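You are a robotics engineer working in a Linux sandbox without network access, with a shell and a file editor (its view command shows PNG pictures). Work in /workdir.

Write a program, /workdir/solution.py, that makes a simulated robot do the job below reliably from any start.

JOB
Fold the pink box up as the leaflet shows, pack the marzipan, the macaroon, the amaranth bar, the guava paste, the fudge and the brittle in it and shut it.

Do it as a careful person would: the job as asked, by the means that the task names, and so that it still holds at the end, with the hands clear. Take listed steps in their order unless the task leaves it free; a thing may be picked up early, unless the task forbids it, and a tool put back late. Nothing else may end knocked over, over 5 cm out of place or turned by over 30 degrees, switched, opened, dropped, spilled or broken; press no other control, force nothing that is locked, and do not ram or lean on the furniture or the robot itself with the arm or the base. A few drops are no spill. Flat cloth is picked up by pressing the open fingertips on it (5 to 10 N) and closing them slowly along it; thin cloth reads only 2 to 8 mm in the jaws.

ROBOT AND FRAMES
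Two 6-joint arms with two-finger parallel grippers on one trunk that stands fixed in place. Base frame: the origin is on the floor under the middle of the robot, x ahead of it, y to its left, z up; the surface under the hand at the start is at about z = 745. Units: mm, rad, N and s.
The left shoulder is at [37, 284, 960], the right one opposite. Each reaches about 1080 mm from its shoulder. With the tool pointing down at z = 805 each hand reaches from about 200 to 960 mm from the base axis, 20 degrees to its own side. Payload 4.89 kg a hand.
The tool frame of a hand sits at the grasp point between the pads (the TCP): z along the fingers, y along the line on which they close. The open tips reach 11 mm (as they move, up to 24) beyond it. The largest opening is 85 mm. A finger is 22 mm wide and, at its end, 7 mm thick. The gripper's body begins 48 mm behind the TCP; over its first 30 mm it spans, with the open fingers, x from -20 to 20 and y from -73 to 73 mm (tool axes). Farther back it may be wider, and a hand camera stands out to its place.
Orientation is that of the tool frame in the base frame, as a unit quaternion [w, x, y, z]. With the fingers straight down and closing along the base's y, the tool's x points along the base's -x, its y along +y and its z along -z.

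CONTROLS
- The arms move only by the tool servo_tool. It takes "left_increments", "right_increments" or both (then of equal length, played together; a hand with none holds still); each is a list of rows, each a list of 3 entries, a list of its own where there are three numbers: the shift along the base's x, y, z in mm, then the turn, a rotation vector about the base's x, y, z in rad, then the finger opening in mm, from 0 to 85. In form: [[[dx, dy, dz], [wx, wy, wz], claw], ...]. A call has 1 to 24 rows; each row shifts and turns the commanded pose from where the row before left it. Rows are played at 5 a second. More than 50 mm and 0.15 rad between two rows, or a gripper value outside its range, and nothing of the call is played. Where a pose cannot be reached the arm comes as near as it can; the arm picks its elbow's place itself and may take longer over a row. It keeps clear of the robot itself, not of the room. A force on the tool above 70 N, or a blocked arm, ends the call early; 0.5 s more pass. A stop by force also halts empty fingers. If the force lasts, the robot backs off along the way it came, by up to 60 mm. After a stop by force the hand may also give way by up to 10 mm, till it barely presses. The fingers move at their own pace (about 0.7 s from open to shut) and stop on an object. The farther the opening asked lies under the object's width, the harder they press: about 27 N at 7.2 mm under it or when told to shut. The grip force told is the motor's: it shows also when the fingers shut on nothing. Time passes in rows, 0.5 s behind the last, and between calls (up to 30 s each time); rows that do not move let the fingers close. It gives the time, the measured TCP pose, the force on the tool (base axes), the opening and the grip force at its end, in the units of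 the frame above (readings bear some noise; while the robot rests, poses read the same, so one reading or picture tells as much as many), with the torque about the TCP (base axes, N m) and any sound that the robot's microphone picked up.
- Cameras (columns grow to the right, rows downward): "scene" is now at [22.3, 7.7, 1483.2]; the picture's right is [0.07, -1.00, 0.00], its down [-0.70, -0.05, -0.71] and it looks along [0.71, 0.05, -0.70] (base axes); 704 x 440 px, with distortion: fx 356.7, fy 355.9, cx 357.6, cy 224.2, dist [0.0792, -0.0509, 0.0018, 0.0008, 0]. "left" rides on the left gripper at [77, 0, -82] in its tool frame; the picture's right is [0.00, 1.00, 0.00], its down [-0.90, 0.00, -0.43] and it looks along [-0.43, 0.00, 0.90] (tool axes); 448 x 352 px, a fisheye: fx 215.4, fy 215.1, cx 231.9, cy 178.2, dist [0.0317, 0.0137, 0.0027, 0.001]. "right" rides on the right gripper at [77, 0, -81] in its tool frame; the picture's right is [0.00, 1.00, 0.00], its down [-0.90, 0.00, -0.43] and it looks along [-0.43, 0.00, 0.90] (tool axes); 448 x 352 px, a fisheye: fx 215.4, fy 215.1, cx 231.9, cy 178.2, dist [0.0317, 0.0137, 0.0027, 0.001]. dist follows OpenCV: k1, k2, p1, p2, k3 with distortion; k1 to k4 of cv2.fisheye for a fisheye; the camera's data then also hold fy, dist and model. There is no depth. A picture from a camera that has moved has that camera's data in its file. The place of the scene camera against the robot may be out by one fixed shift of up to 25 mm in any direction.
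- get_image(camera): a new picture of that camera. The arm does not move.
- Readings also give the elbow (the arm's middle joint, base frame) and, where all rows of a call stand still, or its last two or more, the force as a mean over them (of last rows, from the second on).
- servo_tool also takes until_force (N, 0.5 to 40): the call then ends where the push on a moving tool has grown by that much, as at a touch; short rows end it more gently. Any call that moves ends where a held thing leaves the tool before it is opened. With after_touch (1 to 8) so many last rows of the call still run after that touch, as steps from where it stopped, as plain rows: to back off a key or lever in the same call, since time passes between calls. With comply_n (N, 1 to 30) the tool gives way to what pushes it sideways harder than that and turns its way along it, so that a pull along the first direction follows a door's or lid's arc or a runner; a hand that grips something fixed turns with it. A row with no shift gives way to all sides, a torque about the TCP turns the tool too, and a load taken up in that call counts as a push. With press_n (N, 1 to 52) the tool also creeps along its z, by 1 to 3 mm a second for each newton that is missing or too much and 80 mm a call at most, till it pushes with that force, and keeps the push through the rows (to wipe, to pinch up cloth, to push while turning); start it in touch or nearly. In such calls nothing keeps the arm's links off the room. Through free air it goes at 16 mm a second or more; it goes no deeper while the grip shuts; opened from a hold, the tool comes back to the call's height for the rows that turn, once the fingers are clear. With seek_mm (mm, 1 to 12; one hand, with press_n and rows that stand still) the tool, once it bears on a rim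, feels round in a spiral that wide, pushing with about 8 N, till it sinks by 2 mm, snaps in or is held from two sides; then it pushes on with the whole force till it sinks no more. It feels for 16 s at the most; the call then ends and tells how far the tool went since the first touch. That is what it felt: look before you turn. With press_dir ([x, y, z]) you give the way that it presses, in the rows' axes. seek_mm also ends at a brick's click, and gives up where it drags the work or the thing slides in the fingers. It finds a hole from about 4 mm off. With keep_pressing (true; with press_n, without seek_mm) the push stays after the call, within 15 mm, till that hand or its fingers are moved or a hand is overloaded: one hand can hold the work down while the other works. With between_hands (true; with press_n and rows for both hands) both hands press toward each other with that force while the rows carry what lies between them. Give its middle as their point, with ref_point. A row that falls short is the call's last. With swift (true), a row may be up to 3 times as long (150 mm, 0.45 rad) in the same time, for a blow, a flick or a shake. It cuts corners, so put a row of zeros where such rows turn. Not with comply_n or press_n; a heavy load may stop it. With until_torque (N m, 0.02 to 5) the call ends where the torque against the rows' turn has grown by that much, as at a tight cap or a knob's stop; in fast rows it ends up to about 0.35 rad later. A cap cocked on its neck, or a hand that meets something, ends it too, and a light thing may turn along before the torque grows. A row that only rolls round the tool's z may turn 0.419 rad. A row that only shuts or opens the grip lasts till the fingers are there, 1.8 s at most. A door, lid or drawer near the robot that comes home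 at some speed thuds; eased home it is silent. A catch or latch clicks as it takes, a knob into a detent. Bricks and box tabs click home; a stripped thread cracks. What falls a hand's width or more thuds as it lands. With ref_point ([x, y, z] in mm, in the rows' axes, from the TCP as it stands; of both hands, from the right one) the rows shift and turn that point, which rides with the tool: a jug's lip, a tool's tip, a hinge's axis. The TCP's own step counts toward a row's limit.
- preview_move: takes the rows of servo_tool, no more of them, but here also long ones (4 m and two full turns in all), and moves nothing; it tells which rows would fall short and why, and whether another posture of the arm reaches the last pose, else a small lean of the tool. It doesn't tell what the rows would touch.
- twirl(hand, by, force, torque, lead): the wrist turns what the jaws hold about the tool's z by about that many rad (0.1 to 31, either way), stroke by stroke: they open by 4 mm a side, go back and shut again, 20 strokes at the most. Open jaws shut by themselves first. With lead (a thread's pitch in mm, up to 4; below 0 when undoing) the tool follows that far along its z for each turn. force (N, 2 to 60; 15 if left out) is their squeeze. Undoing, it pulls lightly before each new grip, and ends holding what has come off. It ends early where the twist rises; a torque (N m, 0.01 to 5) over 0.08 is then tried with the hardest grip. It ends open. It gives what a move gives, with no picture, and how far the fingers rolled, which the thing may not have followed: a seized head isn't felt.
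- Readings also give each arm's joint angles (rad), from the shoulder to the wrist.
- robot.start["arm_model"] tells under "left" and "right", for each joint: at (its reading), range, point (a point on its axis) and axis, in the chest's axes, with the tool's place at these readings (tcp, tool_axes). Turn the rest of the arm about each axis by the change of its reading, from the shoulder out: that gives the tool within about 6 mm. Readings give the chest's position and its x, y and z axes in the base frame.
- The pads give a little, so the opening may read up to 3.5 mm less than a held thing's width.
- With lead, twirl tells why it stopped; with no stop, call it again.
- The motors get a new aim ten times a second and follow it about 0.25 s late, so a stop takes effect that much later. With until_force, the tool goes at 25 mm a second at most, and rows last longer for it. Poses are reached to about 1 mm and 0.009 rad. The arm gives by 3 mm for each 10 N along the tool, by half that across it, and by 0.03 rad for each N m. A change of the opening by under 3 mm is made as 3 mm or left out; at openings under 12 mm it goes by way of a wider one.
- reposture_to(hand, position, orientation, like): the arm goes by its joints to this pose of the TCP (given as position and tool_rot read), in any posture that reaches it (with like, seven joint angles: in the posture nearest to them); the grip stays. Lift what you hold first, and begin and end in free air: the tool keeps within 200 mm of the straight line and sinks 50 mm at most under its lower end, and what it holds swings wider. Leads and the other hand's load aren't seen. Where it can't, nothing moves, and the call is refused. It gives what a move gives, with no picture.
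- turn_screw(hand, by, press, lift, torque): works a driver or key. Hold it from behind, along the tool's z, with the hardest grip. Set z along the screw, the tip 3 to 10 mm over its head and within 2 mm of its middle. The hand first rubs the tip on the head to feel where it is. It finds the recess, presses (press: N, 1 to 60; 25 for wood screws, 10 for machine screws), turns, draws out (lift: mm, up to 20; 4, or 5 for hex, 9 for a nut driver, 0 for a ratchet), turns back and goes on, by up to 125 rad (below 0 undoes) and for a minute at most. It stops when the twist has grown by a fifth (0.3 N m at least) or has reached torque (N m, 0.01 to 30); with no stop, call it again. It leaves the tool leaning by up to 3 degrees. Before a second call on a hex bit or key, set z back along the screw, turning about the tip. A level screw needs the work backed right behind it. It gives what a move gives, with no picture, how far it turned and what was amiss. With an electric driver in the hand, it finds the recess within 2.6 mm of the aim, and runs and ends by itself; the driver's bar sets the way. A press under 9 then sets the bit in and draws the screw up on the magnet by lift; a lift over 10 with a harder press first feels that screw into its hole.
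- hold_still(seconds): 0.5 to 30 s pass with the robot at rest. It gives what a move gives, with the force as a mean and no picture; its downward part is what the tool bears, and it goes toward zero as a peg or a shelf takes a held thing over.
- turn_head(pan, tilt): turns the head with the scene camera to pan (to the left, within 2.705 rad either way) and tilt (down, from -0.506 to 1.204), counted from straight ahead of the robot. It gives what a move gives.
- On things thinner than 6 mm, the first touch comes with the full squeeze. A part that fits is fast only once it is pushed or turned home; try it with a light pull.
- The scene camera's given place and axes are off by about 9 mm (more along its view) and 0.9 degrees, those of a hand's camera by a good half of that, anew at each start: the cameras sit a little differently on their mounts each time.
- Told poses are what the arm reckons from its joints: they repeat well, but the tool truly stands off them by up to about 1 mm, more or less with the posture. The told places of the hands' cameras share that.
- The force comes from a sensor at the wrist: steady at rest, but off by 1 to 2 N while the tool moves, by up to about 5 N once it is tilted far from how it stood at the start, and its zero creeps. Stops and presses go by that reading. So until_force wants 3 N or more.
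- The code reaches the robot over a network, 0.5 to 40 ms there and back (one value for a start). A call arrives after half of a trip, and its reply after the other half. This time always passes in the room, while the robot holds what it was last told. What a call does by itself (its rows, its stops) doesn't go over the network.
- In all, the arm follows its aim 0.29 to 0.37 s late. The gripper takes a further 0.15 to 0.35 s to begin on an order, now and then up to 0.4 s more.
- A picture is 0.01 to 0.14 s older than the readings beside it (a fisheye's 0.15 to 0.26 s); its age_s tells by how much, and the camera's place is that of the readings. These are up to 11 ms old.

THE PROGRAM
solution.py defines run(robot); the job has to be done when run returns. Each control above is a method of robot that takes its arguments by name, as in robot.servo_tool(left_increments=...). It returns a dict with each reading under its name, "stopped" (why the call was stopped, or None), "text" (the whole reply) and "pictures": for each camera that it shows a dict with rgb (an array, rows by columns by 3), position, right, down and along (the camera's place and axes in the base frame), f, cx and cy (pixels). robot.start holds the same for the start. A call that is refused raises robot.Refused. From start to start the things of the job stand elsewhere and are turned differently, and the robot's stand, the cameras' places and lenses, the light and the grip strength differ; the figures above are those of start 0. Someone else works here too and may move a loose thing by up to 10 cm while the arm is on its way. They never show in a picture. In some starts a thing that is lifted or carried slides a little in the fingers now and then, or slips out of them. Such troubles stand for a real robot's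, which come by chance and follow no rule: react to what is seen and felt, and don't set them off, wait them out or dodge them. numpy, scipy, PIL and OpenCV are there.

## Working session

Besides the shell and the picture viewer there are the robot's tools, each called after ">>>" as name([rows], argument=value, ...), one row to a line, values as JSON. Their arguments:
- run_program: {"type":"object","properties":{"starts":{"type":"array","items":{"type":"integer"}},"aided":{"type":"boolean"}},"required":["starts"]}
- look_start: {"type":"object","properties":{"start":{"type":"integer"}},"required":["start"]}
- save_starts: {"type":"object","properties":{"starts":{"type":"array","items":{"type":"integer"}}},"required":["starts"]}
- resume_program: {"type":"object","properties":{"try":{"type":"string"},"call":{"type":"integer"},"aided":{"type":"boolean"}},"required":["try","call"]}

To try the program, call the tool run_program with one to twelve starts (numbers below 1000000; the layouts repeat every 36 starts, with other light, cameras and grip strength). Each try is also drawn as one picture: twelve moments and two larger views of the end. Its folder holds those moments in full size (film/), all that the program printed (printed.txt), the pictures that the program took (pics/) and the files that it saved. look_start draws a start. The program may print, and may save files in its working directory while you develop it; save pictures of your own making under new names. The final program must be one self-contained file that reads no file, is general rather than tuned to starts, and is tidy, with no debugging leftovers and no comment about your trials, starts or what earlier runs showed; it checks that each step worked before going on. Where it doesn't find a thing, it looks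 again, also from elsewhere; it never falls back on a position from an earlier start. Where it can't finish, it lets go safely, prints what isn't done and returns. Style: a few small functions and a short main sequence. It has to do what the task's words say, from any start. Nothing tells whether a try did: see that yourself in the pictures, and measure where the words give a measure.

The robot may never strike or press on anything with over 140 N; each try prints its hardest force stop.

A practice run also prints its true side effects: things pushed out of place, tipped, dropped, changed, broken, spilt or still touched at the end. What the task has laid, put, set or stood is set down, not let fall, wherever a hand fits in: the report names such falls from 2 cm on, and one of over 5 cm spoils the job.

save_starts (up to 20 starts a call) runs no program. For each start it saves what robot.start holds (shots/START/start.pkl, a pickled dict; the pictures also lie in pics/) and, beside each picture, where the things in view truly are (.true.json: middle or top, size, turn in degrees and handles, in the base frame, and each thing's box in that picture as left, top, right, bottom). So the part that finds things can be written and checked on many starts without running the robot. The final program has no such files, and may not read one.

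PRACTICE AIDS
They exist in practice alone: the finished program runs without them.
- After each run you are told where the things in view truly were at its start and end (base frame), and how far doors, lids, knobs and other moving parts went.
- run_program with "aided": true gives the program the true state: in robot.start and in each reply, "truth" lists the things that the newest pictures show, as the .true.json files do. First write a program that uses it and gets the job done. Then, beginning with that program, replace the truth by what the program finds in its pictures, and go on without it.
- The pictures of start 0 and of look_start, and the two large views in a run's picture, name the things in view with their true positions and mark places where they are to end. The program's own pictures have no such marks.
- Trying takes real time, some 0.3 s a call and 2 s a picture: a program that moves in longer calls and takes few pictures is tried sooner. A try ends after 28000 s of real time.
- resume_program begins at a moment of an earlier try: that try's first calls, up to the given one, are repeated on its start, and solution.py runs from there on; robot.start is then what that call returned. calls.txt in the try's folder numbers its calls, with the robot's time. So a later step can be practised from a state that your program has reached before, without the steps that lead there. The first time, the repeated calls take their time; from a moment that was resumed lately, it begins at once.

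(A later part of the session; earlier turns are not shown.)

>>> run_program(starts=[69,71,66,64], aided=true)

```text
start 69: the program ran to its end; ended at 927 s after 572 calls; force stops 0; side effects: none; picture: runs/037_start69/film.png
truly, at the start (base frame, mm): pink box middle [812.0, 199.0, 746.0], turned 3.0 degrees; marzipan middle [875.0, -142.0, 762.0], turned -158.0 degrees; pink box inside top [812.0, 201.0, 748.0], turned 3.0 degrees; macaroon middle [853.0, -74.0, 764.0], turned -165.0 degrees; amaranth bar middle [801.0, -167.0, 763.0], turned -156.0 degrees; guava paste middle [779.0, -98.0, 763.0], turned -158.0 degrees; fudge middle [727.0, -191.0, 763.0], turned -165.0 degrees; brittle middle [705.0, -123.0, 762.0], turned -156.0 degrees; sweets board middle [790.0, -133.0, 749.0], turned 108.0 degrees; pink box left side middle [696.0, 193.0, 746.0], turned to 0.0 degrees (shut 90.0, open 0.0); pink box left back ear middle [690.0, 314.0, 746.0], turned to 0.0 degrees (shut 90.0, open 0.0); pink box left front ear middle [702.0, 71.0, 746.0], turned to -0.0 degrees (shut 90.0, open 0.0); pink box inner wall middle [821.0, 21.0, 746.0], turned to 0.0 degrees (shut 90.0, open 0.0); teal t-shirt middle [976.0, -362.0, 781.0], its own corners (two of the hem, then the upper outer ends) [[981.0, -441.0, 750.0], [972.0, -369.0, 750.0], [1074.0, -313.0, 750.0], [899.0, -417.0, 750.0]], the middle of its top edge [999.0, -278.0, 754.0], 21% lying open; pink box wall top middle [820.0, 49.0, 746.0], turned to -0.0 degrees (shut 90.0, open 0.0); washing tray middle [985.0, -365.0, 775.0], turned 0.0 degrees
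truly, at the end (base frame, mm): pink box inside top [699.0, 192.0, 748.0], turned 19.0 degrees; pink box wall top middle [730.0, 102.0, 796.0], turned to 90.8 degrees (shut 90.0, open 0.0); pink box front wall middle [731.0, 99.0, 772.0], turned to 89.4 degrees (shut 90.0, open 0.0); pink box inner wall middle [728.0, 105.0, 772.0], turned to 88.4 degrees (shut 90.0, open 0.0); sweets board middle [787.0, -131.0, 749.0], turned 107.0 degrees; pink box lid middle [698.0, 195.0, 793.0], turned to 91.7 degrees (shut 90.0, open 0.0); pink box left lid wing middle [617.0, 165.0, 773.0], turned to 92.6 degrees (shut 90.0, open 0.0); pink box left side middle [613.0, 161.0, 772.0], turned to 89.4 degrees (shut 90.0, open 0.0); pink box right side middle [787.0, 220.0, 772.0], turned to 89.4 degrees (shut 90.0, open 0.0); pink box back wall middle [669.0, 282.0, 772.0], turned to 90.3 degrees (shut 90.0, open 0.0)
truly, parts that move: pink box left side turns from 90 (shut) to 0 (open) degrees: 0 at the start, 0 to 137.4 on the way, 89.4 at the end; pink box left back ear turns from 90 (shut) to 0 (open) degrees: 0 at the start, -5.9 to 159.3 on the way, 85.4 at the end; pink box left front ear turns from 90 (shut) to 0 (open) degrees: -0 at the start, -5.9 to 161.1 on the way, 89.6 at the end; pink box inner wall turns from 90 (shut) to 0 (open) degrees: 0 at the start, 0 to 121.2 on the way, 88.4 at the end; pink box wall top turns from 90 (shut) to 0 (open) degrees: -0 at the start, -0.3 to 94 on the way, 90.8 at the end; pink box back wall turns from 90 (shut) to 0 (open) degrees: -0 at the start, -0.2 to 90.3 on the way, 90.3 at the end; pink box front wall turns from 90 (shut) to 0 (open) degrees: -0 at the start, -0.1 to 91.5 on the way, 89.4 at the end; pink box right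 back ear turns from 90 (shut) to 0 (open) degrees: 0 at the start, -7.3 to 161.8 on the way, 88.1 at the end
The box is folded, packed and shut.

start 71: the program ran to its end; ended at 904 s after 555 calls; force stops 0; side effects: none; picture: runs/037_start71/film.png
truly, at the start (base frame, mm): pink box middle [799.0, 336.0, 746.0], turned 9.0 degrees; marzipan middle [747.0, 0.0, 762.0], turned 10.0 degrees; pink box inside top [798.0, 338.0, 748.0], turned 9.0 degrees; macaroon middle [755.0, -71.0, 764.0], turned 3.0 degrees; amaranth bar middle [824.0, 9.0, 763.0], turned 12.0 degrees; guava paste middle [832.0, -63.0, 763.0], turned 10.0 degrees; fudge middle [902.0, 17.0, 763.0], turned 3.0 degrees; brittle middle [910.0, -54.0, 762.0], turned 12.0 degrees; pink box left side middle [683.0, 318.0, 746.0], turned to 0.0 degrees (shut 90.0, open 0.0); pink box left front ear middle [702.0, 197.0, 746.0], turned to -0.0 degrees (shut 90.0, open 0.0); pink box left back ear middle [665.0, 438.0, 746.0], turned to 0.0 degrees (shut 90.0, open 0.0); pink box front wall middle [817.0, 216.0, 746.0], turned to -0.0 degrees (shut 90.0, open 0.0); pink box wall top middle [821.0, 188.0, 746.0], turned to -0.0 degrees (shut 90.0, open 0.0); pink box back wall middle [780.0, 456.0, 746.0], turned to -0.0 degrees (shut 90.0, open 0.0); pink box inner wall middle [826.0, 160.0, 746.0], turned to 0.0 degrees (shut 90.0, open 0.0); pink box left lid wing middle [656.0, 559.0, 746.0], turned to 0.0 degrees (shut 90.0, open 0.0)
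truly, at the end (base frame, mm): pink box middle [706.0, 203.0, 746.0], turned 17.0 degrees; pink box wall top middle [733.0, 114.0, 796.0], turned to 92.4 degrees (shut 90.0, open 0.0); pink box front wall middle [734.0, 110.0, 772.0], turned to 89.4 degrees (shut 90.0, open 0.0); pink box lid flap middle [731.0, 122.0, 778.0], turned to 87.7 degrees (shut 90.0, open 0.0); pink box inner wall middle [732.0, 117.0, 772.0], turned to 86.7 degrees (shut 90.0, open 0.0); sweets board middle [836.0, -49.0, 749.0], turned -79.0 degrees; pink box lid middle [704.0, 210.0, 798.0], turned to 91.8 degrees (shut 90.0, open 0.0); pink box left lid wing middle [622.0, 181.0, 778.0], turned to 91.1 degrees (shut 90.0, open 0.0); pink box left side middle [618.0, 177.0, 772.0], turned to 89.5 degrees (shut 90.0, open 0.0); pink box right side middle [794.0, 230.0, 772.0], turned to 89.5 degrees (shut 90.0, open 0.0); pink box back wall middle [678.0, 297.0, 772.0], turned to 87.4 degrees (shut 90.0, open 0.0); teal t-shirt middle [976.0, -262.0, 781.0], its own corners (two of the hem, then the upper outer ends) [[981.0, -341.0, 750.0], [972.0, -269.0, 750.0], [1074.0, -213.0, 750.0], [899.0, -317.0, 750.0]], the middle of its top edge [999.0, -178.0, 754.0], 21% lying open; washing tray middle [985.0, -265.0, 775.0], turned 0.0 degrees
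truly, parts that move: pink box left side turns from 90 (shut) to 0 (open) degrees: 0 at the start, 0 to 136.3 on the way, 89.5 at the end; pink box left front ear turns from 90 (shut) to 0 (open) degrees: -0 at the start, -3.7 to 159 on the way, 89.6 at the end; pink box left back ear turns from 90 (shut) to 0 (open) degrees: 0 at the start, -3.7 to 159.7 on the way, 88.3 at the end; pink box front wall turns from 90 (shut) to 0 (open) degrees: -0 at the start, -0 to 91.4 on the way, 89.4 at the end; pink box wall top turns from 90 (shut) to 0 (open) degrees: -0 at the start, -0.2 to 96.4 on the way, 92.4 at the end; pink box back wall turns from 90 (shut) to 0 (open) degrees: -0 at the start, -0.1 to 87.4 on the way, 87.4 at the end; pink box inner wall turns from 90 (shut) to 0 (open) degrees: 0 at the start, 0 to 108.9 on the way, 86.7 at the end; pink box left lid wing turns from 90 (shut) to 0 (open) degrees: 0 at the start, 0 to 160.9 on the way, 91.1 at the end
The box is folded, packed and shut.

start 66: the program ran to its end; ended at 865 s after 557 calls; force stops 0; side effects: none; picture: runs/037_start66/film.png
truly, at the start (base frame, mm): pink box middle [789.0, 146.0, 746.0], turned -30.0 degrees; marzipan middle [785.0, -156.0, 762.0], turned 10.0 degrees; pink box inside top [790.0, 147.0, 748.0], turned -30.0 degrees; macaroon middle [792.0, -228.0, 764.0], turned 3.0 degrees; amaranth bar middle [862.0, -149.0, 763.0], turned 12.0 degrees; guava paste middle [869.0, -220.0, 763.0], turned 10.0 degrees; fudge middle [940.0, -141.0, 763.0], turned 3.0 degrees; brittle middle [947.0, -212.0, 762.0], turned 12.0 degrees; pink box left front ear middle [627.0, 98.0, 746.0], turned to -0.0 degrees (shut 90.0, open 0.0); pink box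 left side middle [688.0, 204.0, 746.0], turned to -0.0 degrees (shut 90.0, open 0.0); pink box front wall middle [728.0, 40.0, 746.0], turned to -0.0 degrees (shut 90.0, open 0.0); pink box wall top middle [714.0, 16.0, 746.0], turned to -0.0 degrees (shut 90.0, open 0.0); pink box inner wall middle [700.0, -8.0, 746.0], turned to -0.0 degrees (shut 90.0, open 0.0); pink box left back ear middle [749.0, 309.0, 746.0], turned to 0.0 degrees (shut 90.0, open 0.0); sweets board middle [866.0, -184.0, 749.0], turned -84.0 degrees; pink box back wall middle [850.0, 251.0, 746.0], turned to -0.0 degrees (shut 90.0, open 0.0)
truly, at the end (base frame, mm): pink box middle [742.0, 190.0, 746.0], turned 22.0 degrees; pink box wall top middle [778.0, 103.0, 796.0], turned to 93.3 degrees (shut 90.0, open 0.0); pink box front wall middle [779.0, 100.0, 772.0], turned to 89.4 degrees (shut 90.0, open 0.0); pink box lid flap middle [774.0, 111.0, 780.0], turned to 88.2 degrees (shut 90.0, open 0.0); pink box inner wall middle [776.0, 107.0, 771.0], turned to 85.8 degrees (shut 90.0, open 0.0); pink box lid middle [740.0, 197.0, 799.0], turned to 91.2 degrees (shut 90.0, open 0.0); pink box left lid wing middle [661.0, 161.0, 779.0], turned to 92.1 degrees (shut 90.0, open 0.0); pink box left side middle [657.0, 155.0, 772.0], turned to 89.6 degrees (shut 90.0, open 0.0); sweets board middle [866.0, -184.0, 749.0], turned -84.0 degrees; pink box right side middle [827.0, 225.0, 772.0], turned to 89.6 degrees (shut 90.0, open 0.0); pink box back wall middle [705.0, 281.0, 772.0], turned to 87.4 degrees (shut 90.0, open 0.0); box leaflet middle [1188.0, 81.0, 878.0], turned -87.0 degrees
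truly, parts that move: pink box left front ear turns from 90 (shut) to 0 (open) degrees: -0 at the start, -6.8 to 158.8 on the way, 89.6 at the end; pink box left side turns from 90 (shut) to 0 (open) degrees: -0 at the start, -0 to 137.9 on the way, 89.6 at the end; pink box front wall turns from 90 (shut) to 0 (open) degrees: -0 at the start, -0 to 91.4 on the way, 89.4 at the end; pink box wall top turns from 90 (shut) to 0 (open) degrees: -0 at the start, -0.2 to 96.8 on the way, 93.3 at the end; pink box inner wall turns from 90 (shut) to 0 (open) degrees: -0 at the start, -0 to 109.6 on the way, 85.8 at the end; pink box left back ear turns from 90 (shut) to 0 (open) degrees: 0 at the start, -6.8 to 160.9 on the way, 85.7 at the end; pink box back wall turns from 90 (shut) to 0 (open) degrees: -0 at the start, -0.1 to 87.4 on the way, 87.4 at the end; pink box right front ear turns from 90 (shut) to 0 (open) degrees: -0 at the start, -3.2 to 157.9 on the way, 89.6 at the end
The box is folded, packed and shut.

start 64: the program ran to its end; ended at 655 s after 419 calls; force stops 0; side effects: none; picture: runs/037_start64/film.png
truly, at the start (base frame, mm): pink box middle [791.0, 246.0, 746.0], turned 11.0 degrees; marzipan middle [775.0, -41.0, 762.0], turned -76.0 degrees; pink box inside top [790.0, 248.0, 748.0], turned 11.0 degrees; macaroon middle [704.0, -54.0, 764.0], turned -83.0 degrees; amaranth bar middle [789.0, -117.0, 763.0], turned -74.0 degrees; guava paste middle [719.0, -131.0, 763.0], turned -76.0 degrees; fudge middle [804.0, -194.0, 763.0], turned -83.0 degrees; brittle middle [733.0, -207.0, 762.0], turned -74.0 degrees; pink box left side middle [676.0, 223.0, 746.0], turned to 0.0 degrees (shut 90.0, open 0.0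); pink box left back ear middle [652.0, 342.0, 746.0], turned to 0.0 degrees (shut 90.0, open 0.0); pink box back wall middle [767.0, 366.0, 746.0], turned to -0.0 degrees (shut 90.0, open 0.0); sweets board middle [754.0, -124.0, 749.0], turned -170.0 degrees; pink box left front ear middle [701.0, 103.0, 746.0], turned to -0.0 degrees (shut 90.0, open 0.0); pink box left lid wing middle [638.0, 462.0, 746.0], turned to 0.0 degrees (shut 90.0, open 0.0); pink box front wall middle [815.0, 127.0, 746.0], turned to -0.0 degrees (shut 90.0, open 0.0); pink box lid middle [743.0, 480.0, 746.0], turned to 0.0 degrees (shut 90.0, open 0.0)
truly, at the end (base frame, mm): pink box middle [751.0, 170.0, 746.0], turned 23.0 degrees; marzipan middle [795.0, 164.0, 756.0], turned -136.0 degrees; pink box inside top [750.0, 172.0, 748.0], turned 23.0 degrees; macaroon middle [772.0, -49.0, 764.0], turned -89.0 degrees; amaranth bar middle [791.0, -112.0, 763.0], turned -68.0 degrees; guava paste middle [719.0, -131.0, 763.0], turned -76.0 degrees; fudge middle [804.0, -194.0, 763.0], turned -83.0 degrees; brittle middle [733.0, -207.0, 762.0], turned -74.0 degrees; pink box wall top middle [788.0, 84.0, 796.0], turned to 92.6 degrees (shut 90.0, open 0.0); pink box lid flap middle [637.0, 437.0, 882.0], turned to 83.5 degrees (shut 90.0, open 0.0); pink box inner wall middle [787.0, 88.0, 772.0], turned to 86.6 degrees (shut 90.0, open 0.0); pink box front wall middle [789.0, 81.0, 772.0], turned to 89.4 degrees (shut 90.0, open 0.0); pink box left side middle [667.0, 134.0, 772.0], turned to 89.5 degrees (shut 90.0, open 0.0); pink box right side middle [835.0, 207.0, 772.0], turned to 89.5 degrees (shut 90.0, open 0.0); pink box left front ear middle [731.0, 60.0, 772.0], turned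 to 89.6 degrees (shut 90.0, open 0.0); pink box right back ear middle [773.0, 282.0, 772.0], turned to 88.6 degrees (shut 90.0, open 0.0)
truly, parts that move: pink box left side turns from 90 (shut) to 0 (open) degrees: 0 at the start, 0 to 138.7 on the way, 89.5 at the end; pink box left back ear turns from 90 (shut) to 0 (open) degrees: 0 at the start, -8.5 to 160 on the way, 86.1 at the end; pink box back wall turns from 90 (shut) to 0 (open) degrees: -0 at the start, -0.2 to 0.5 on the way, 0.1 at the end; pink box left front ear turns from 90 (shut) to 0 (open) degrees: -0 at the start, -8.5 to 159.4 on the way, 89.6 at the end; pink box left lid wing turns from 90 (shut) to 0 (open) degrees: 0 at the start, 0 to 165.3 on the way, 94.4 at the end; pink box front wall turns from 90 (shut) to 0 (open) degrees: -0 at the start, -0 to 91.5 on the way, 89.4 at the end; pink box lid turns from 90 (shut) to 0 (open) degrees: 0 at the start, -0.6 to 9.4 on the way, -0.6 at the end; pink box right side turns from 90 (shut) to 0 (open) degrees: -0 at the start, -0 to 137.3 on the way, 89.5 at the end
Not done (the macaroon does not stay in the fingers): packing the sweets, shutting the lid
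```

```bash
cd /workdir; ls; ./lg 037 | cut -c1-420; echo; cat runs/037_start64/log.txt | cut -c1-260 | head -120
```

```text
L
c1.py
c2.py
c3.py
c4.py
c5.py
c5.txt
c6.py
c7.py
c8.py
c9.py
dp.py
e1.py
edge0.py
exp.py
fake.py
fk.py
geo.py
lay.py
lg
lib0.py
lib1.py
mk
o1.py
pics
pt.py
runs
s1.py
s10.py
s11.py
s12.py
s13.py
s14.py
s15.py
s16.py
s17.py
s2.py
s3.py
s4.py
s5.py
s6.py
s7.py
s8.py
s9.py
scan.py
shots
solution.py
src
st.py
start0
steps.py
sv.py
sv2.py
t.png
tools.py
v.py
v9.py
view
views.py
== 64 L28 t=646.5 drags 4 locks 1 qu (0.58, '55.1') qmin (0.69, '582.5') | Not done (the macaroon does not stay in the fingers): packing the sweets, shutting the lid
    edge 630; 415.6 err[ 2.1  5.2 -0.1]; 415.6 LOST marzipan; 438.6 err[ 2.3  5.6 -0. ]; 470.1 err[ 2.3  5.5 -0.1]; 470.1 LOST macaroon; 493.7 err[ 2.3  5.4 -0.1]; 493.7 LOST macaroon; 524.9 err[ 2.6  5.3 -0.1]; 524.9 LOST macaroon; 553.3 err[ 2.5  5.2 -0.1]; 553.3 LOST macaroon; 582.5 err[ 2.6  5.5 -0. ]; 582.5 LOST macaroon; 611.6 err[ 2.6  5.2 -0.1]; 611.6 LOST macaroon; 646.5 err[ 3.   5.3 -0.1]
   at  marz [34 -27 11]
    grips 39.2/13.8 39.2/12.6 39.2/0.1 37.1/0.1 36.4/0.1 39.2/0.1 37.4/0.8 37.1/3.9 39.2/0.1 38.1/1.1 39.2/0.1 36.0/5.5 39.2/0.1 36.4/8.6 39.2/0.0 38.1/0.5 33.2/22.9
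== 66 L30 t=865.3 drags 3 locks 1 qu (0.75, '45.9') qmin (0.64, '405.3') | The box is folded, packed and shut.
    edge 630; 325.8 ev0.65 {('flap', -1): 94, 'back': 3; 405.3 LOST marzipan; 428.1 PULL marzipan 36 -148 None; 428.1 LOST marzipan; 460.6 touched 0.3432809889977744; 487.6 LOST macaroon; 547.8 LOST amaranth bar; 611.4 LOST guava paste; 642.6 PULL guava paste -78 -157 0; 642.6 LOST guava paste; 709.0 LOST fudge; 768.9 LOST brittle
   at  marz [41 -52 11] maca [-32 -44 13] amar [40 3 12] guav [-32 3 18] tilt90 fudg [37 57 12] brit [-33 57 11] tilt180
    grips 39.2/10.7 40.0/13.4 39.6/12.3 42.5/16.7 42.8/16.7 33.8/16.9 34.6/17.0 29.9/0.0 28.4/1.0 25.9/4.2 39.2/1.6 17.6/2.0 28.4/17.2 28.1/16.8 32.0/17.2 32.0/16.8
== 69 L33 t=927.1 drags 4 locks 1 qu (0.41, '47.2') qmin (0.6, '432.3') | The box is folded, packed and shut.
    edge 582; 165.4 err[2.  6.  0.5]; 432.3 LOST marzipan; 457.2 PULL marzipan 56 -144 None; 457.2 LOST marzipan; 519.0 LOST macaroon; 582.6 LOST amaranth bar; 619.8 PULL amaranth bar 69 -159 1; 619.8 LOST amaranth bar; 649.9 touched 4.08751372026048; 686.0 LOST guava paste; 711.2 PULL guava paste -23 -146 21; 711.2 LOST guava paste; 777.0 LOST fudge; 839.4 LOST brittle
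   at  marz [37 -47 11] maca [-31 -45 13] amar [36 3 12] tilt180 guav [-36 3 12] fudg [38 57 12] brit [-37 59 11]
    grips 40.0/7.9 40.3/7.9 40.0/7.8 42.3/6.1 42.8/20.4 34.4/20.8 50.7/21.0 33.9/20.4 30.8/1.1 40.9/1.7 30.8/0.1 27.2/0.1 28.3/2.3 28.0/21.3 28.0/21.1 31.9/20.4 32.8/21.2
== 71 L35 t=904.4 drags 3 locks 2 qu (0.58, '4.0') qmin (0.72, '497.9') | The box is folded, packed and shut.
    edge 580; 439.2 err[ 1.8  5.1 -0.7]; 439.2 LOST marzipan; 473.7 err[ 2.   5.1 -0.6]; 473.7 PULL marzipan 35 -141 None; 473.7 LOST marzipan; 497.9 err[ 2.9  5.2 -0.6]; 526.2 err[ 2.4  5.4 -0.6]; 526.2 LOST macaroon; 551.4 PULL macaroon -37 -139 None; 551.4 LOST macaroon; 580.1 err[ 2.7  5.3 -0.6]; 608.5 err[ 2.5  5.2 -0.7]; 608.5 LOST amaranth bar; 632.9 err[ 2.   5.3 -0.7]; 669.3 LOST guava paste; 694.5 err[ 1.8 
   at  marz [38 -46 11] tilt180 maca [-32 -50 13] amar [38 4 12] guav [-34 2 12] fudg [39 57 12] brit [-36 58 11]
    grips 40.0/7.7 40.0/7.1 39.6/6.6 42.8/18.2 42.4/18.1 42.8/17.7 34.0/18.0 34.0/18.1 30.4/1.2 30.8/1.1 28.0/18.9 53.2/18.1 28.0/18.8 32.0/18.5 32.0/17.9

[4.0] LOOK [795.8 244.   11.3] q0.71 err [ 4.8 -2.   0.3] box 791 246 y11 
   sweets  | marz 0.55 e6 | maca 0.53 e6 | amar 0.35 e4 | guav 0.46 e7 | fudg 0.42 e6 | brit 0.35 e9
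[11.3] LOOK [788.8 247.6  11.5] q0.71 err [-2.2  1.6  0.5] box 791 246 y11 
goal [736. 259. -15.]
[19.2] dragged |l [56 187 3] F[0 -1 9] g0 |r [-148 -109 3] F[4 -1 6] g0 box 763 249 y-2 
[21.8] LOOK [759.2 249.8  -2.1] q0.72 err [-3.8  0.8 -0.1] box 763 249 y-2 
   cmd [-69.  15. -34.] moved [-30.   2. -14.] gain 2.20
[29.8] dragged |l [56 187 3] F[-1 -1 9] g0 |r [-114 -131 3] F[4 -1 8] g0 box 756 250 y-11 
[32.6] LOOK [752.9 250.6 -11.2] q0.74 err [-3.1  0.6 -0.2] box 756 250 y-11 
   cmd [-51.  20. -28.] moved [-6.  1. -9.] gain 2.20
[39.7] dragged |l [0 207 3] F[2 -1 9] g0 |r [-52 -150 3] F[4 -3 8] g0 box 743 259 y-13 
[42.4] LOOK [737.6 259.9 -13.5] q0.73 err [-4.4  0.9 -0.5] box 742 259 y-13 
   cmd [-37.  18.  -8.] moved [-15.   9.  -2.] gain 2.20
[55.1] LOOK [746.4 262.1 -12. ] q0.58 err [4.4 3.1 1. ] box 742 259 y-13 
   sweets  | marz 0.80 e3 | maca 0.53 e2 | amar 0.42 e3 | guav 0.51 e3 | fudg 0.50 e3 | brit 0.34 e5
[55.1] LOOK [742.  258.8 -12.9] q0.00 err [ 0.  -0.2  0.1] box 742 259 y-13 
   edge 630 mounts [[2.2, -5.2, 8.5, -0.2, -0.3, -0.1], [-3.7, -2.6, -4.2, 0.1, -0.1, -0.2]]
goal [734. 259. -15.]
[67.6] dragged |l [1 199 3] F[-1 1 8] g0 |r [-14 -163 3] F[4 0 7] g0 box 738 259 y-14 
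[70.2] LOOK [737.3 257.7 -14. ] q0.92 err [ 0.3 -1.3 -0. ] box 737 259 y-14 
   cmd [-10.   1.  -3.] moved [-5. -1. -1.] gain 2.16
[81.5] hold |r [-1 -47 9] F[-5 -5 32] g0 box 738 259 y-14 
[83.9] LOOK [737.3 260.1 -13.9] q0.97 err [-0.7  1.1  0.1] box 738 259 y-14 
[91.3] over |l [-46 10 29] F[-5 1 8] g31 box 739 259 y-14 lbe=-7 lfe=-7 ls=138 
[99.0] LOOK [738.4 257.6 -14.2] q0.86 err [-0.6 -1.4 -0.2] box 739 259 y-14 ls=80 
   evidence 0.86 {('side', -1): 79}
[105.5] at edge z -1.5 |l [111 10 3] F[8 -1 2] g61 box 739 259 y-14 ls=80 
[109.1] peeled |l [93 11 39] F[11 1 4] g62 box 738 260 y-14 ls=80 rs=48 
[115.5] over |l [48 10 30] F[3 -2 8] g30 box 738 260 y-14 ls=80 rbe=-4 rfe=-4 rs=137 
[123.3] LOOK [738.1 257.7 -14.2] q0.89 err [ 0.1 -2.3 -0.2] box 738 260 y-14 ls=80 rs=79 
   evidence 0.93 {('side', 1): 79}
   STOPPED stopped in row 23 (left hand): the held thing left the tool; the commanded pose is now the
[129.8] ear over |l [84 67 18] F[1 0 0] g17 box 738 260 y-14 ls=80 rbe=161 rs=89 
[132.8] LOOK [737.7 258.8 -13.6] q0.86 err [-0.3 -1.2 -0.6] box 738 260 y-13 ls=80 rbe=89 rs=79 
   evidence 0.92 {('ear', 1, 1): 86}
   STOPPED stopped in row 24 (left hand): the held thing left the tool; the commanded pose is now the
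[139.2] ear over |l [-83 67 18] F[-1 1 1] g17 box 739 260 y-14 lbe=160 ls=90 rs=79 
[142.3] LOOK [738.8 258.2 -14.1] q0.90 err [-0.2 -1.8 -0.1] box 739 260 y-14 lbe=86 ls=80 rs=79 
   evidence 0.89 {('ear', -1, 1): 86}
   ASTRAY right [-0.1 -0.5 -9.5]
[147.6] LOOK [738.7 260.7 -14.1] q0.93 err [-0.3  1.7 -0.1] box 739 259 y-14 lbe=86 rbe=88 
[155.6] hold |l [-1 35 7] F[-8 -3 34] g0 box 739 259 y-14 lbe=86 ls=80 rbe=88 rs=79 
[157.7] LOOK [739.5 260.4 -14.1] q0.97 err [ 0.5  1.4 -0.1] box 739 259 y-14 lbe=86 ls=80 rbe=88 rs=79 
   STOPPED stopped in row 24 (right hand): the held thing left the tool; the commanded pose is now th
[164.9] ear over |r [85 -68 19] F[7 -1 -1] g16 box 740 259 y-14 lbe=86 ls=80 rbe=88 rfe=159 rs=92 
[168.5] LOOK [738.6 260.9 -14.6] q0.92 err [-0.4  0.9 -0.6] box 739 260 y-14 lbe=86 ls=80 rbe=88 rfe=88 rs=79 
   evidence 0.90 {('ear', 1, -1): 86}
[174.5] ear over |r [-83 -67 19] F[3 1 0] g17 box 741 260 y-14 lbe=86 lfe=159 ls=87 rbe=88 rs=79 
[177.6] LOOK [741.6 261.3 -14.3] q0.95 err [ 0.6  1.3 -0.3] box 741 260 y-14 lbe=86 lfe=84 ls=80 rbe=88 rfe=88 rs=79 
   evidence 0.91 {('ear', -1, -1): 86}
   ASTRAY left [-0.7 -0.8 -4.2]
[184.7] side grip |l [-91 35 16] F[0 0 2] g3 box 741 259 y-14 lbe=86 lfe=84 ls=90 rfe=88 
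[190.8] box lifted |l [-92 35 49] F[0 0 0] g3 |r [6 -189 58] F[2 1 0] g60 box 740 260 y-15 z766 t9 lbe=86 lfe=84 ls=81 rfe=88 
[198.5] front up |r [7 -69 89] F[1 -1 1] g60 box 742 260 y-14 fw=86 iw=5 lbe=86 lfe=89 ls=90 rfe=89 wt=6 
[202.1] LOOK [743.4 262.2 -14.1] q0.80 err [ 1.4  2.2 -0.1] box 742 260 y-14 fw=39 lbe=86 lfe=86 ls=90 rfe=88 
   evidence 0.84 {'front': 39, ('side', -1): 90}
[209.0] rolled |r [-23 -76 64] F[2 -6 10] g0 box 743 261 y-14 fw=92 iw=21 lbe=86 lfe=116 ls=90 rfe=99 wt=53 
[214.7] pushed |r [-23 -58 25] F[-1 1 3] g0 box 743 261 y-14 fw=90 iw=51 lbe=86 lfe=90 ls=90 rfe=92 wt=87 
[219.8] LOOK [744.3 262.3 -13.2] q0.91 err [1.3 1.3 0.8] box 743 261 y-14 fw=51 iw=26 lbe=86 lfe=87 ls=90 rbe=88 wt=46 
   evidence 0.92 {'front': 51, 'top': 48, 'inner': 24}
[223.9] wall up |r [-44 -84 68] F[4 0 0] g71 box 743 261 y-14 fw=88 iw=25 lbe=86 lfe=90 ls=90 rfe=92 wt=42 
[227.3] fold 148 |r [-43 -85 20] F[2 0 3] g28 box 744 262 y-14 fw=90 iw=52 lbe=86 lfe=90 ls=90 rfe=92 wt=96 
[232.0] clamped |r [-44 -94 25] F[-1 2 2] g12 box 743 261 y-14 z749 t2 fw=90 iw=106 lbe=86 lfe=90 ls=91 rfe=90 wt=70 
[240.8] pressed |l [59 -90 54] F[-9 -1 34] g0 |r [-44 -95 23] F[1 3 0] g9 box 742 262 y-13 fw=90 iw=107 lfe=90 ls=88 rbe=88 rfe=90 rs=88 wt=73 
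[242.8] slid |l [59 -90 54] F[-9 -1 34] g0 |r [-44 -95 23] F[2 2 0] g9 box 742 262 y-13 fw=90 iw=104 lfe=90 ls=89 rbe=88 rfe=90 rs=89 wt=76 
   NOTE ['heard: click, click']
[245.7] opened |l [59 -89 52] F[-7 0 34] g0 |r [-43 -93 22] F[0 1 0] g14 box 743 262 y-13 fw=90 iw=85 lfe=90 ls=90 rbe=88 rfe=90 rs=90 wt=94 
   ASTRAY left [  0.3  -0.2 -11. ]
[254.2] LOOK [744.2 262.5 -13.2] q0.81 err [ 1.2  0.5 -0.2] box 743 262 y-13 fw=90 iw=85 lbe=86 lfe=90 ls=90 rbe=88 rs=90 wt=94 
   evidence 0.92 {'front': 89, 'top': 90, 'inner': 88, ('side', -1): 89, ('side', 1): 89}
goal [748. 170.  26.]
[263.6] carried |r [6 -93 22] F[1 1 1] g9 box 746 170 y25 fw=90 iw=87 lfe=90 ls=90 rbe=88 rfe=90 rs=90 wt=94 
[268.0] LOOK [744.2 170.4  25.2] q0.81 err [-1.8  0.4 -0.8] box 746 170 y26 fw=89 iw=87 lfe=90 ls=90 rbe=88 rfe=90 rs=90 wt=92 
[275.2] hold |r [9 -20 6] F[-7 1 32] g0 box 746 170 y26 fw=90 iw=87 lfe=90 ls=90 rbe=88 rfe=90 rs=90 wt=92 
[277.3] LOOK [745.1 168.8  25.1] q0.94 err [-0.9 -1.2 -0.9] box 746 170 y26 fw=89 iw=87 lfe=90 ls=90 rbe=88 rfe=90 rs=90 wt=92 
[285.9] lid up |l [-98 96 103] F[-1 3 1] g0 box 753 171 y23 fw=89 iw=87 lfe=90 llw=12 ls=90 rfe=90 rs=90 wt=92 
[295.9] LOOK [751.9 168.7  22.7] q0.90 err [-1.1 -1.3 -0.3] box 753 170 y23 fw=89 iw=87 lfe=90 ls=90 rbe=89 rfe=90 rs=90 wt=92 
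   evidence 0.92 {'back': 35}
[301.9] pinch |l [-110 257 114] F[4 1 2] g3 box 753 170 y23 fw=89 iw=87 lfe=90 ls=90 rfe=90 rs=90 wt=92 
[308.3] twisted |l [-81 242 134] F[-2 -2 3] g3 box 753 171 y23 fw=89 iw=87 lfe=90 llw=100 rfe=90 rs=90 wt=93 
[319.4] caught |l [-98 85 197] F[1 1 1] g85 box 752 170 y23 fw=89 iw=87 lfe=90 llw=52 ls=90 rfe=90 rs=90 wt=93 
[323.4] squeezed |l [-66 90 197] F[-4 1 1] g10 box 753 171 y23 fw=89 iw=87 lfe=90 llw=165 rfe=90 rs=90 wt=93 
[335.4] LOOK [751.6 170.5  22.3] q0.97 err [-1.4 -0.5 -0.7] box 753 171 y23 fw=89 iw=87 lfe=90 ls=90 rbe=89 rfe=90 rs=90 wt=93 
   evidence 0.88 {('flap', -1): 94, 'back': 35}
[341.5] pinch |l [115 257 114] F[0 2 2] g3 box 752 171 y23 fw=89 iw=87 lfe=90 ls=90 rfe=90 rs=90 wt=93 
[347.9] twisted |l [84 242 134] F[-1 -3 2] g3 box 753 171 y22 fw=89 iw=87 lfe=90 ls=90 rfe=90 rlw=99 rs=90 wt=93 
[359.0] caught |l [103 84 197] F[1 1 1] g85 box 753 171 y22 fw=89 iw=87 lfe=90 ls=90 rfe=90 rlw=51 rs=90 wt=93 
[363.0] squeezed |l [71 90 197] F[6 0 0] g8 box 751 171 y23 fw=89 iw=87 lfe=90 rfe=90 rlw=166 rs=90 wt=93 
[374.2] LOOK [750.1 171.3  23.2] q0.94 err [-0.9  0.3  0.2] box 751 171 y23 fw=89 iw=87 lfe=90 ls=90 rbe=89 rfe=90 rs=90 wt=93 
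   evidence 0.95 {('flap', 1): 94, 'back': 35}
[380.9] pinch |l [3 303 145] F[4 0 2] g3 box 751 171 y23 fw=89 iw=87 lfe=90 ls=90 rfe=90 rs=90 wt=93 
[384.5] twisted |l [3 311 76] F[-1 -6 0] g3 box 751 171 y23 fw=89 iw=87 lfe=90 lf=110 rfe=90 rs=90 wt=93 
[392.4] caught |l [2 74 242] F[2 2 3] g85 box 751 171 y23 fw=89 iw=87 lfe=90 ls=90 lf=55 rfe=90 rs=90 wt=93 
[396.4] squeezed |l [2 85 207] F[-1 0 5] g20 box 751 171 y23 fw=89 iw=87 lfe=90 lid=9 lf=143 rfe=90 rs=90 wt=93 
[408.1] LOOK [750.9 170.3  23.4] q0.94 err [-0.1 -0.7  0.4] box 751 171 y23 fw=89 iw=87 lfe=90 ls=90 rbe=89 rfe=90 rs=90 wt=93 
   evidence 0.94 {('flap', 0): 84, 'back': 29}
   ASTRAY right [-1.2 -0.2 -9.4]
[415.6] LOOK [753.1 175.2  22.9] q0.74 err [ 2.1  5.2 -0.1] box 751 170 y23 fw=89 iw=87 lfe=90 ls=90 lf=84 rfe=90 rs=90 wt=93 
   sweets  | marz 0.72 e1 | maca 0.78 e0 | amar 0.53 e3 | guav 0.58 e5
   grip 39.2 13.8
   DROP marzipan kind 4 [   2. -179.] -> [   4. -179.   13.] tilt 13 yaw 88
   LOST marzipan
[438.6] LOOK [753.3 175.6  23. ] q0.71 err [ 2.3  5.6 -0. ] box 751 170 y23 fw=89 iw=87 lfe=90 ls=90 lf=84 rfe=90 rs=90 wt=93 
   sweets  | marz 0.69 e4 z0 | maca 0.74 e2 | amar 0.50 e1 | guav 0.51 e8 | fudg 0.53 e4 | brit 0.54 e5
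   sweets  | marz 0.79 e5 z0 | maca 0.67 e3 | amar 0.50 e4 | guav 0.51 e6
   sweets  | marz 0.92 e5 z0 | amar 0.15 e14
   grip 39.2 12.6
[465.9] down marzipan |r [38 -27 10] F[1 1 2] g39 box 751 170 y23 fw=89 iw=87 lfe=90 ls=90 rbe=89 rfe=90 rs=90 wt=93 
[470.1] LOOK [753.3 175.5  22.9] q0.71 err [ 2.3  5.5 -0.1] box 751 170 y23 fw=89 iw=87 lfe=90 ls=90 lf=84 rfe=90 rs=90 wt=93 
   at  marz [34 -27 11]
   sweets  | maca 0.85 e3 | amar 0.40 e6 | guav 0.76 e5 | fudg 0.33 e23
   grip 39.2 0.1
   grip 37.1 0.1
   grip 36.4 0.1
   LOST macaroon
[493.7] LOOK [753.3 175.4  22.9] q0.78 err [ 2.3  5.4 -0.1] box 751 170 y23 fw=89 iw=87 lfe=90 ls=90 lf=84 rfe=90 rs=90 wt=93 
   sweets  | maca 0.68 e5 | amar 0.39 e4 | guav 0.51 e11 | fudg 0.44 e6 | brit 0.47 e6
   sweets  | maca 0.56 e5 | amar 0.50 e7 | guav 0.54 e8
   sweets  | maca 0.84 e3 | amar 0.51 e3 | guav 0.62 e3 | fudg 0.24 e20 | brit 0.11 e17
   STOPPED stopped in row 2 (right hand): the force on the tool changed by as much as was asked; the 
```

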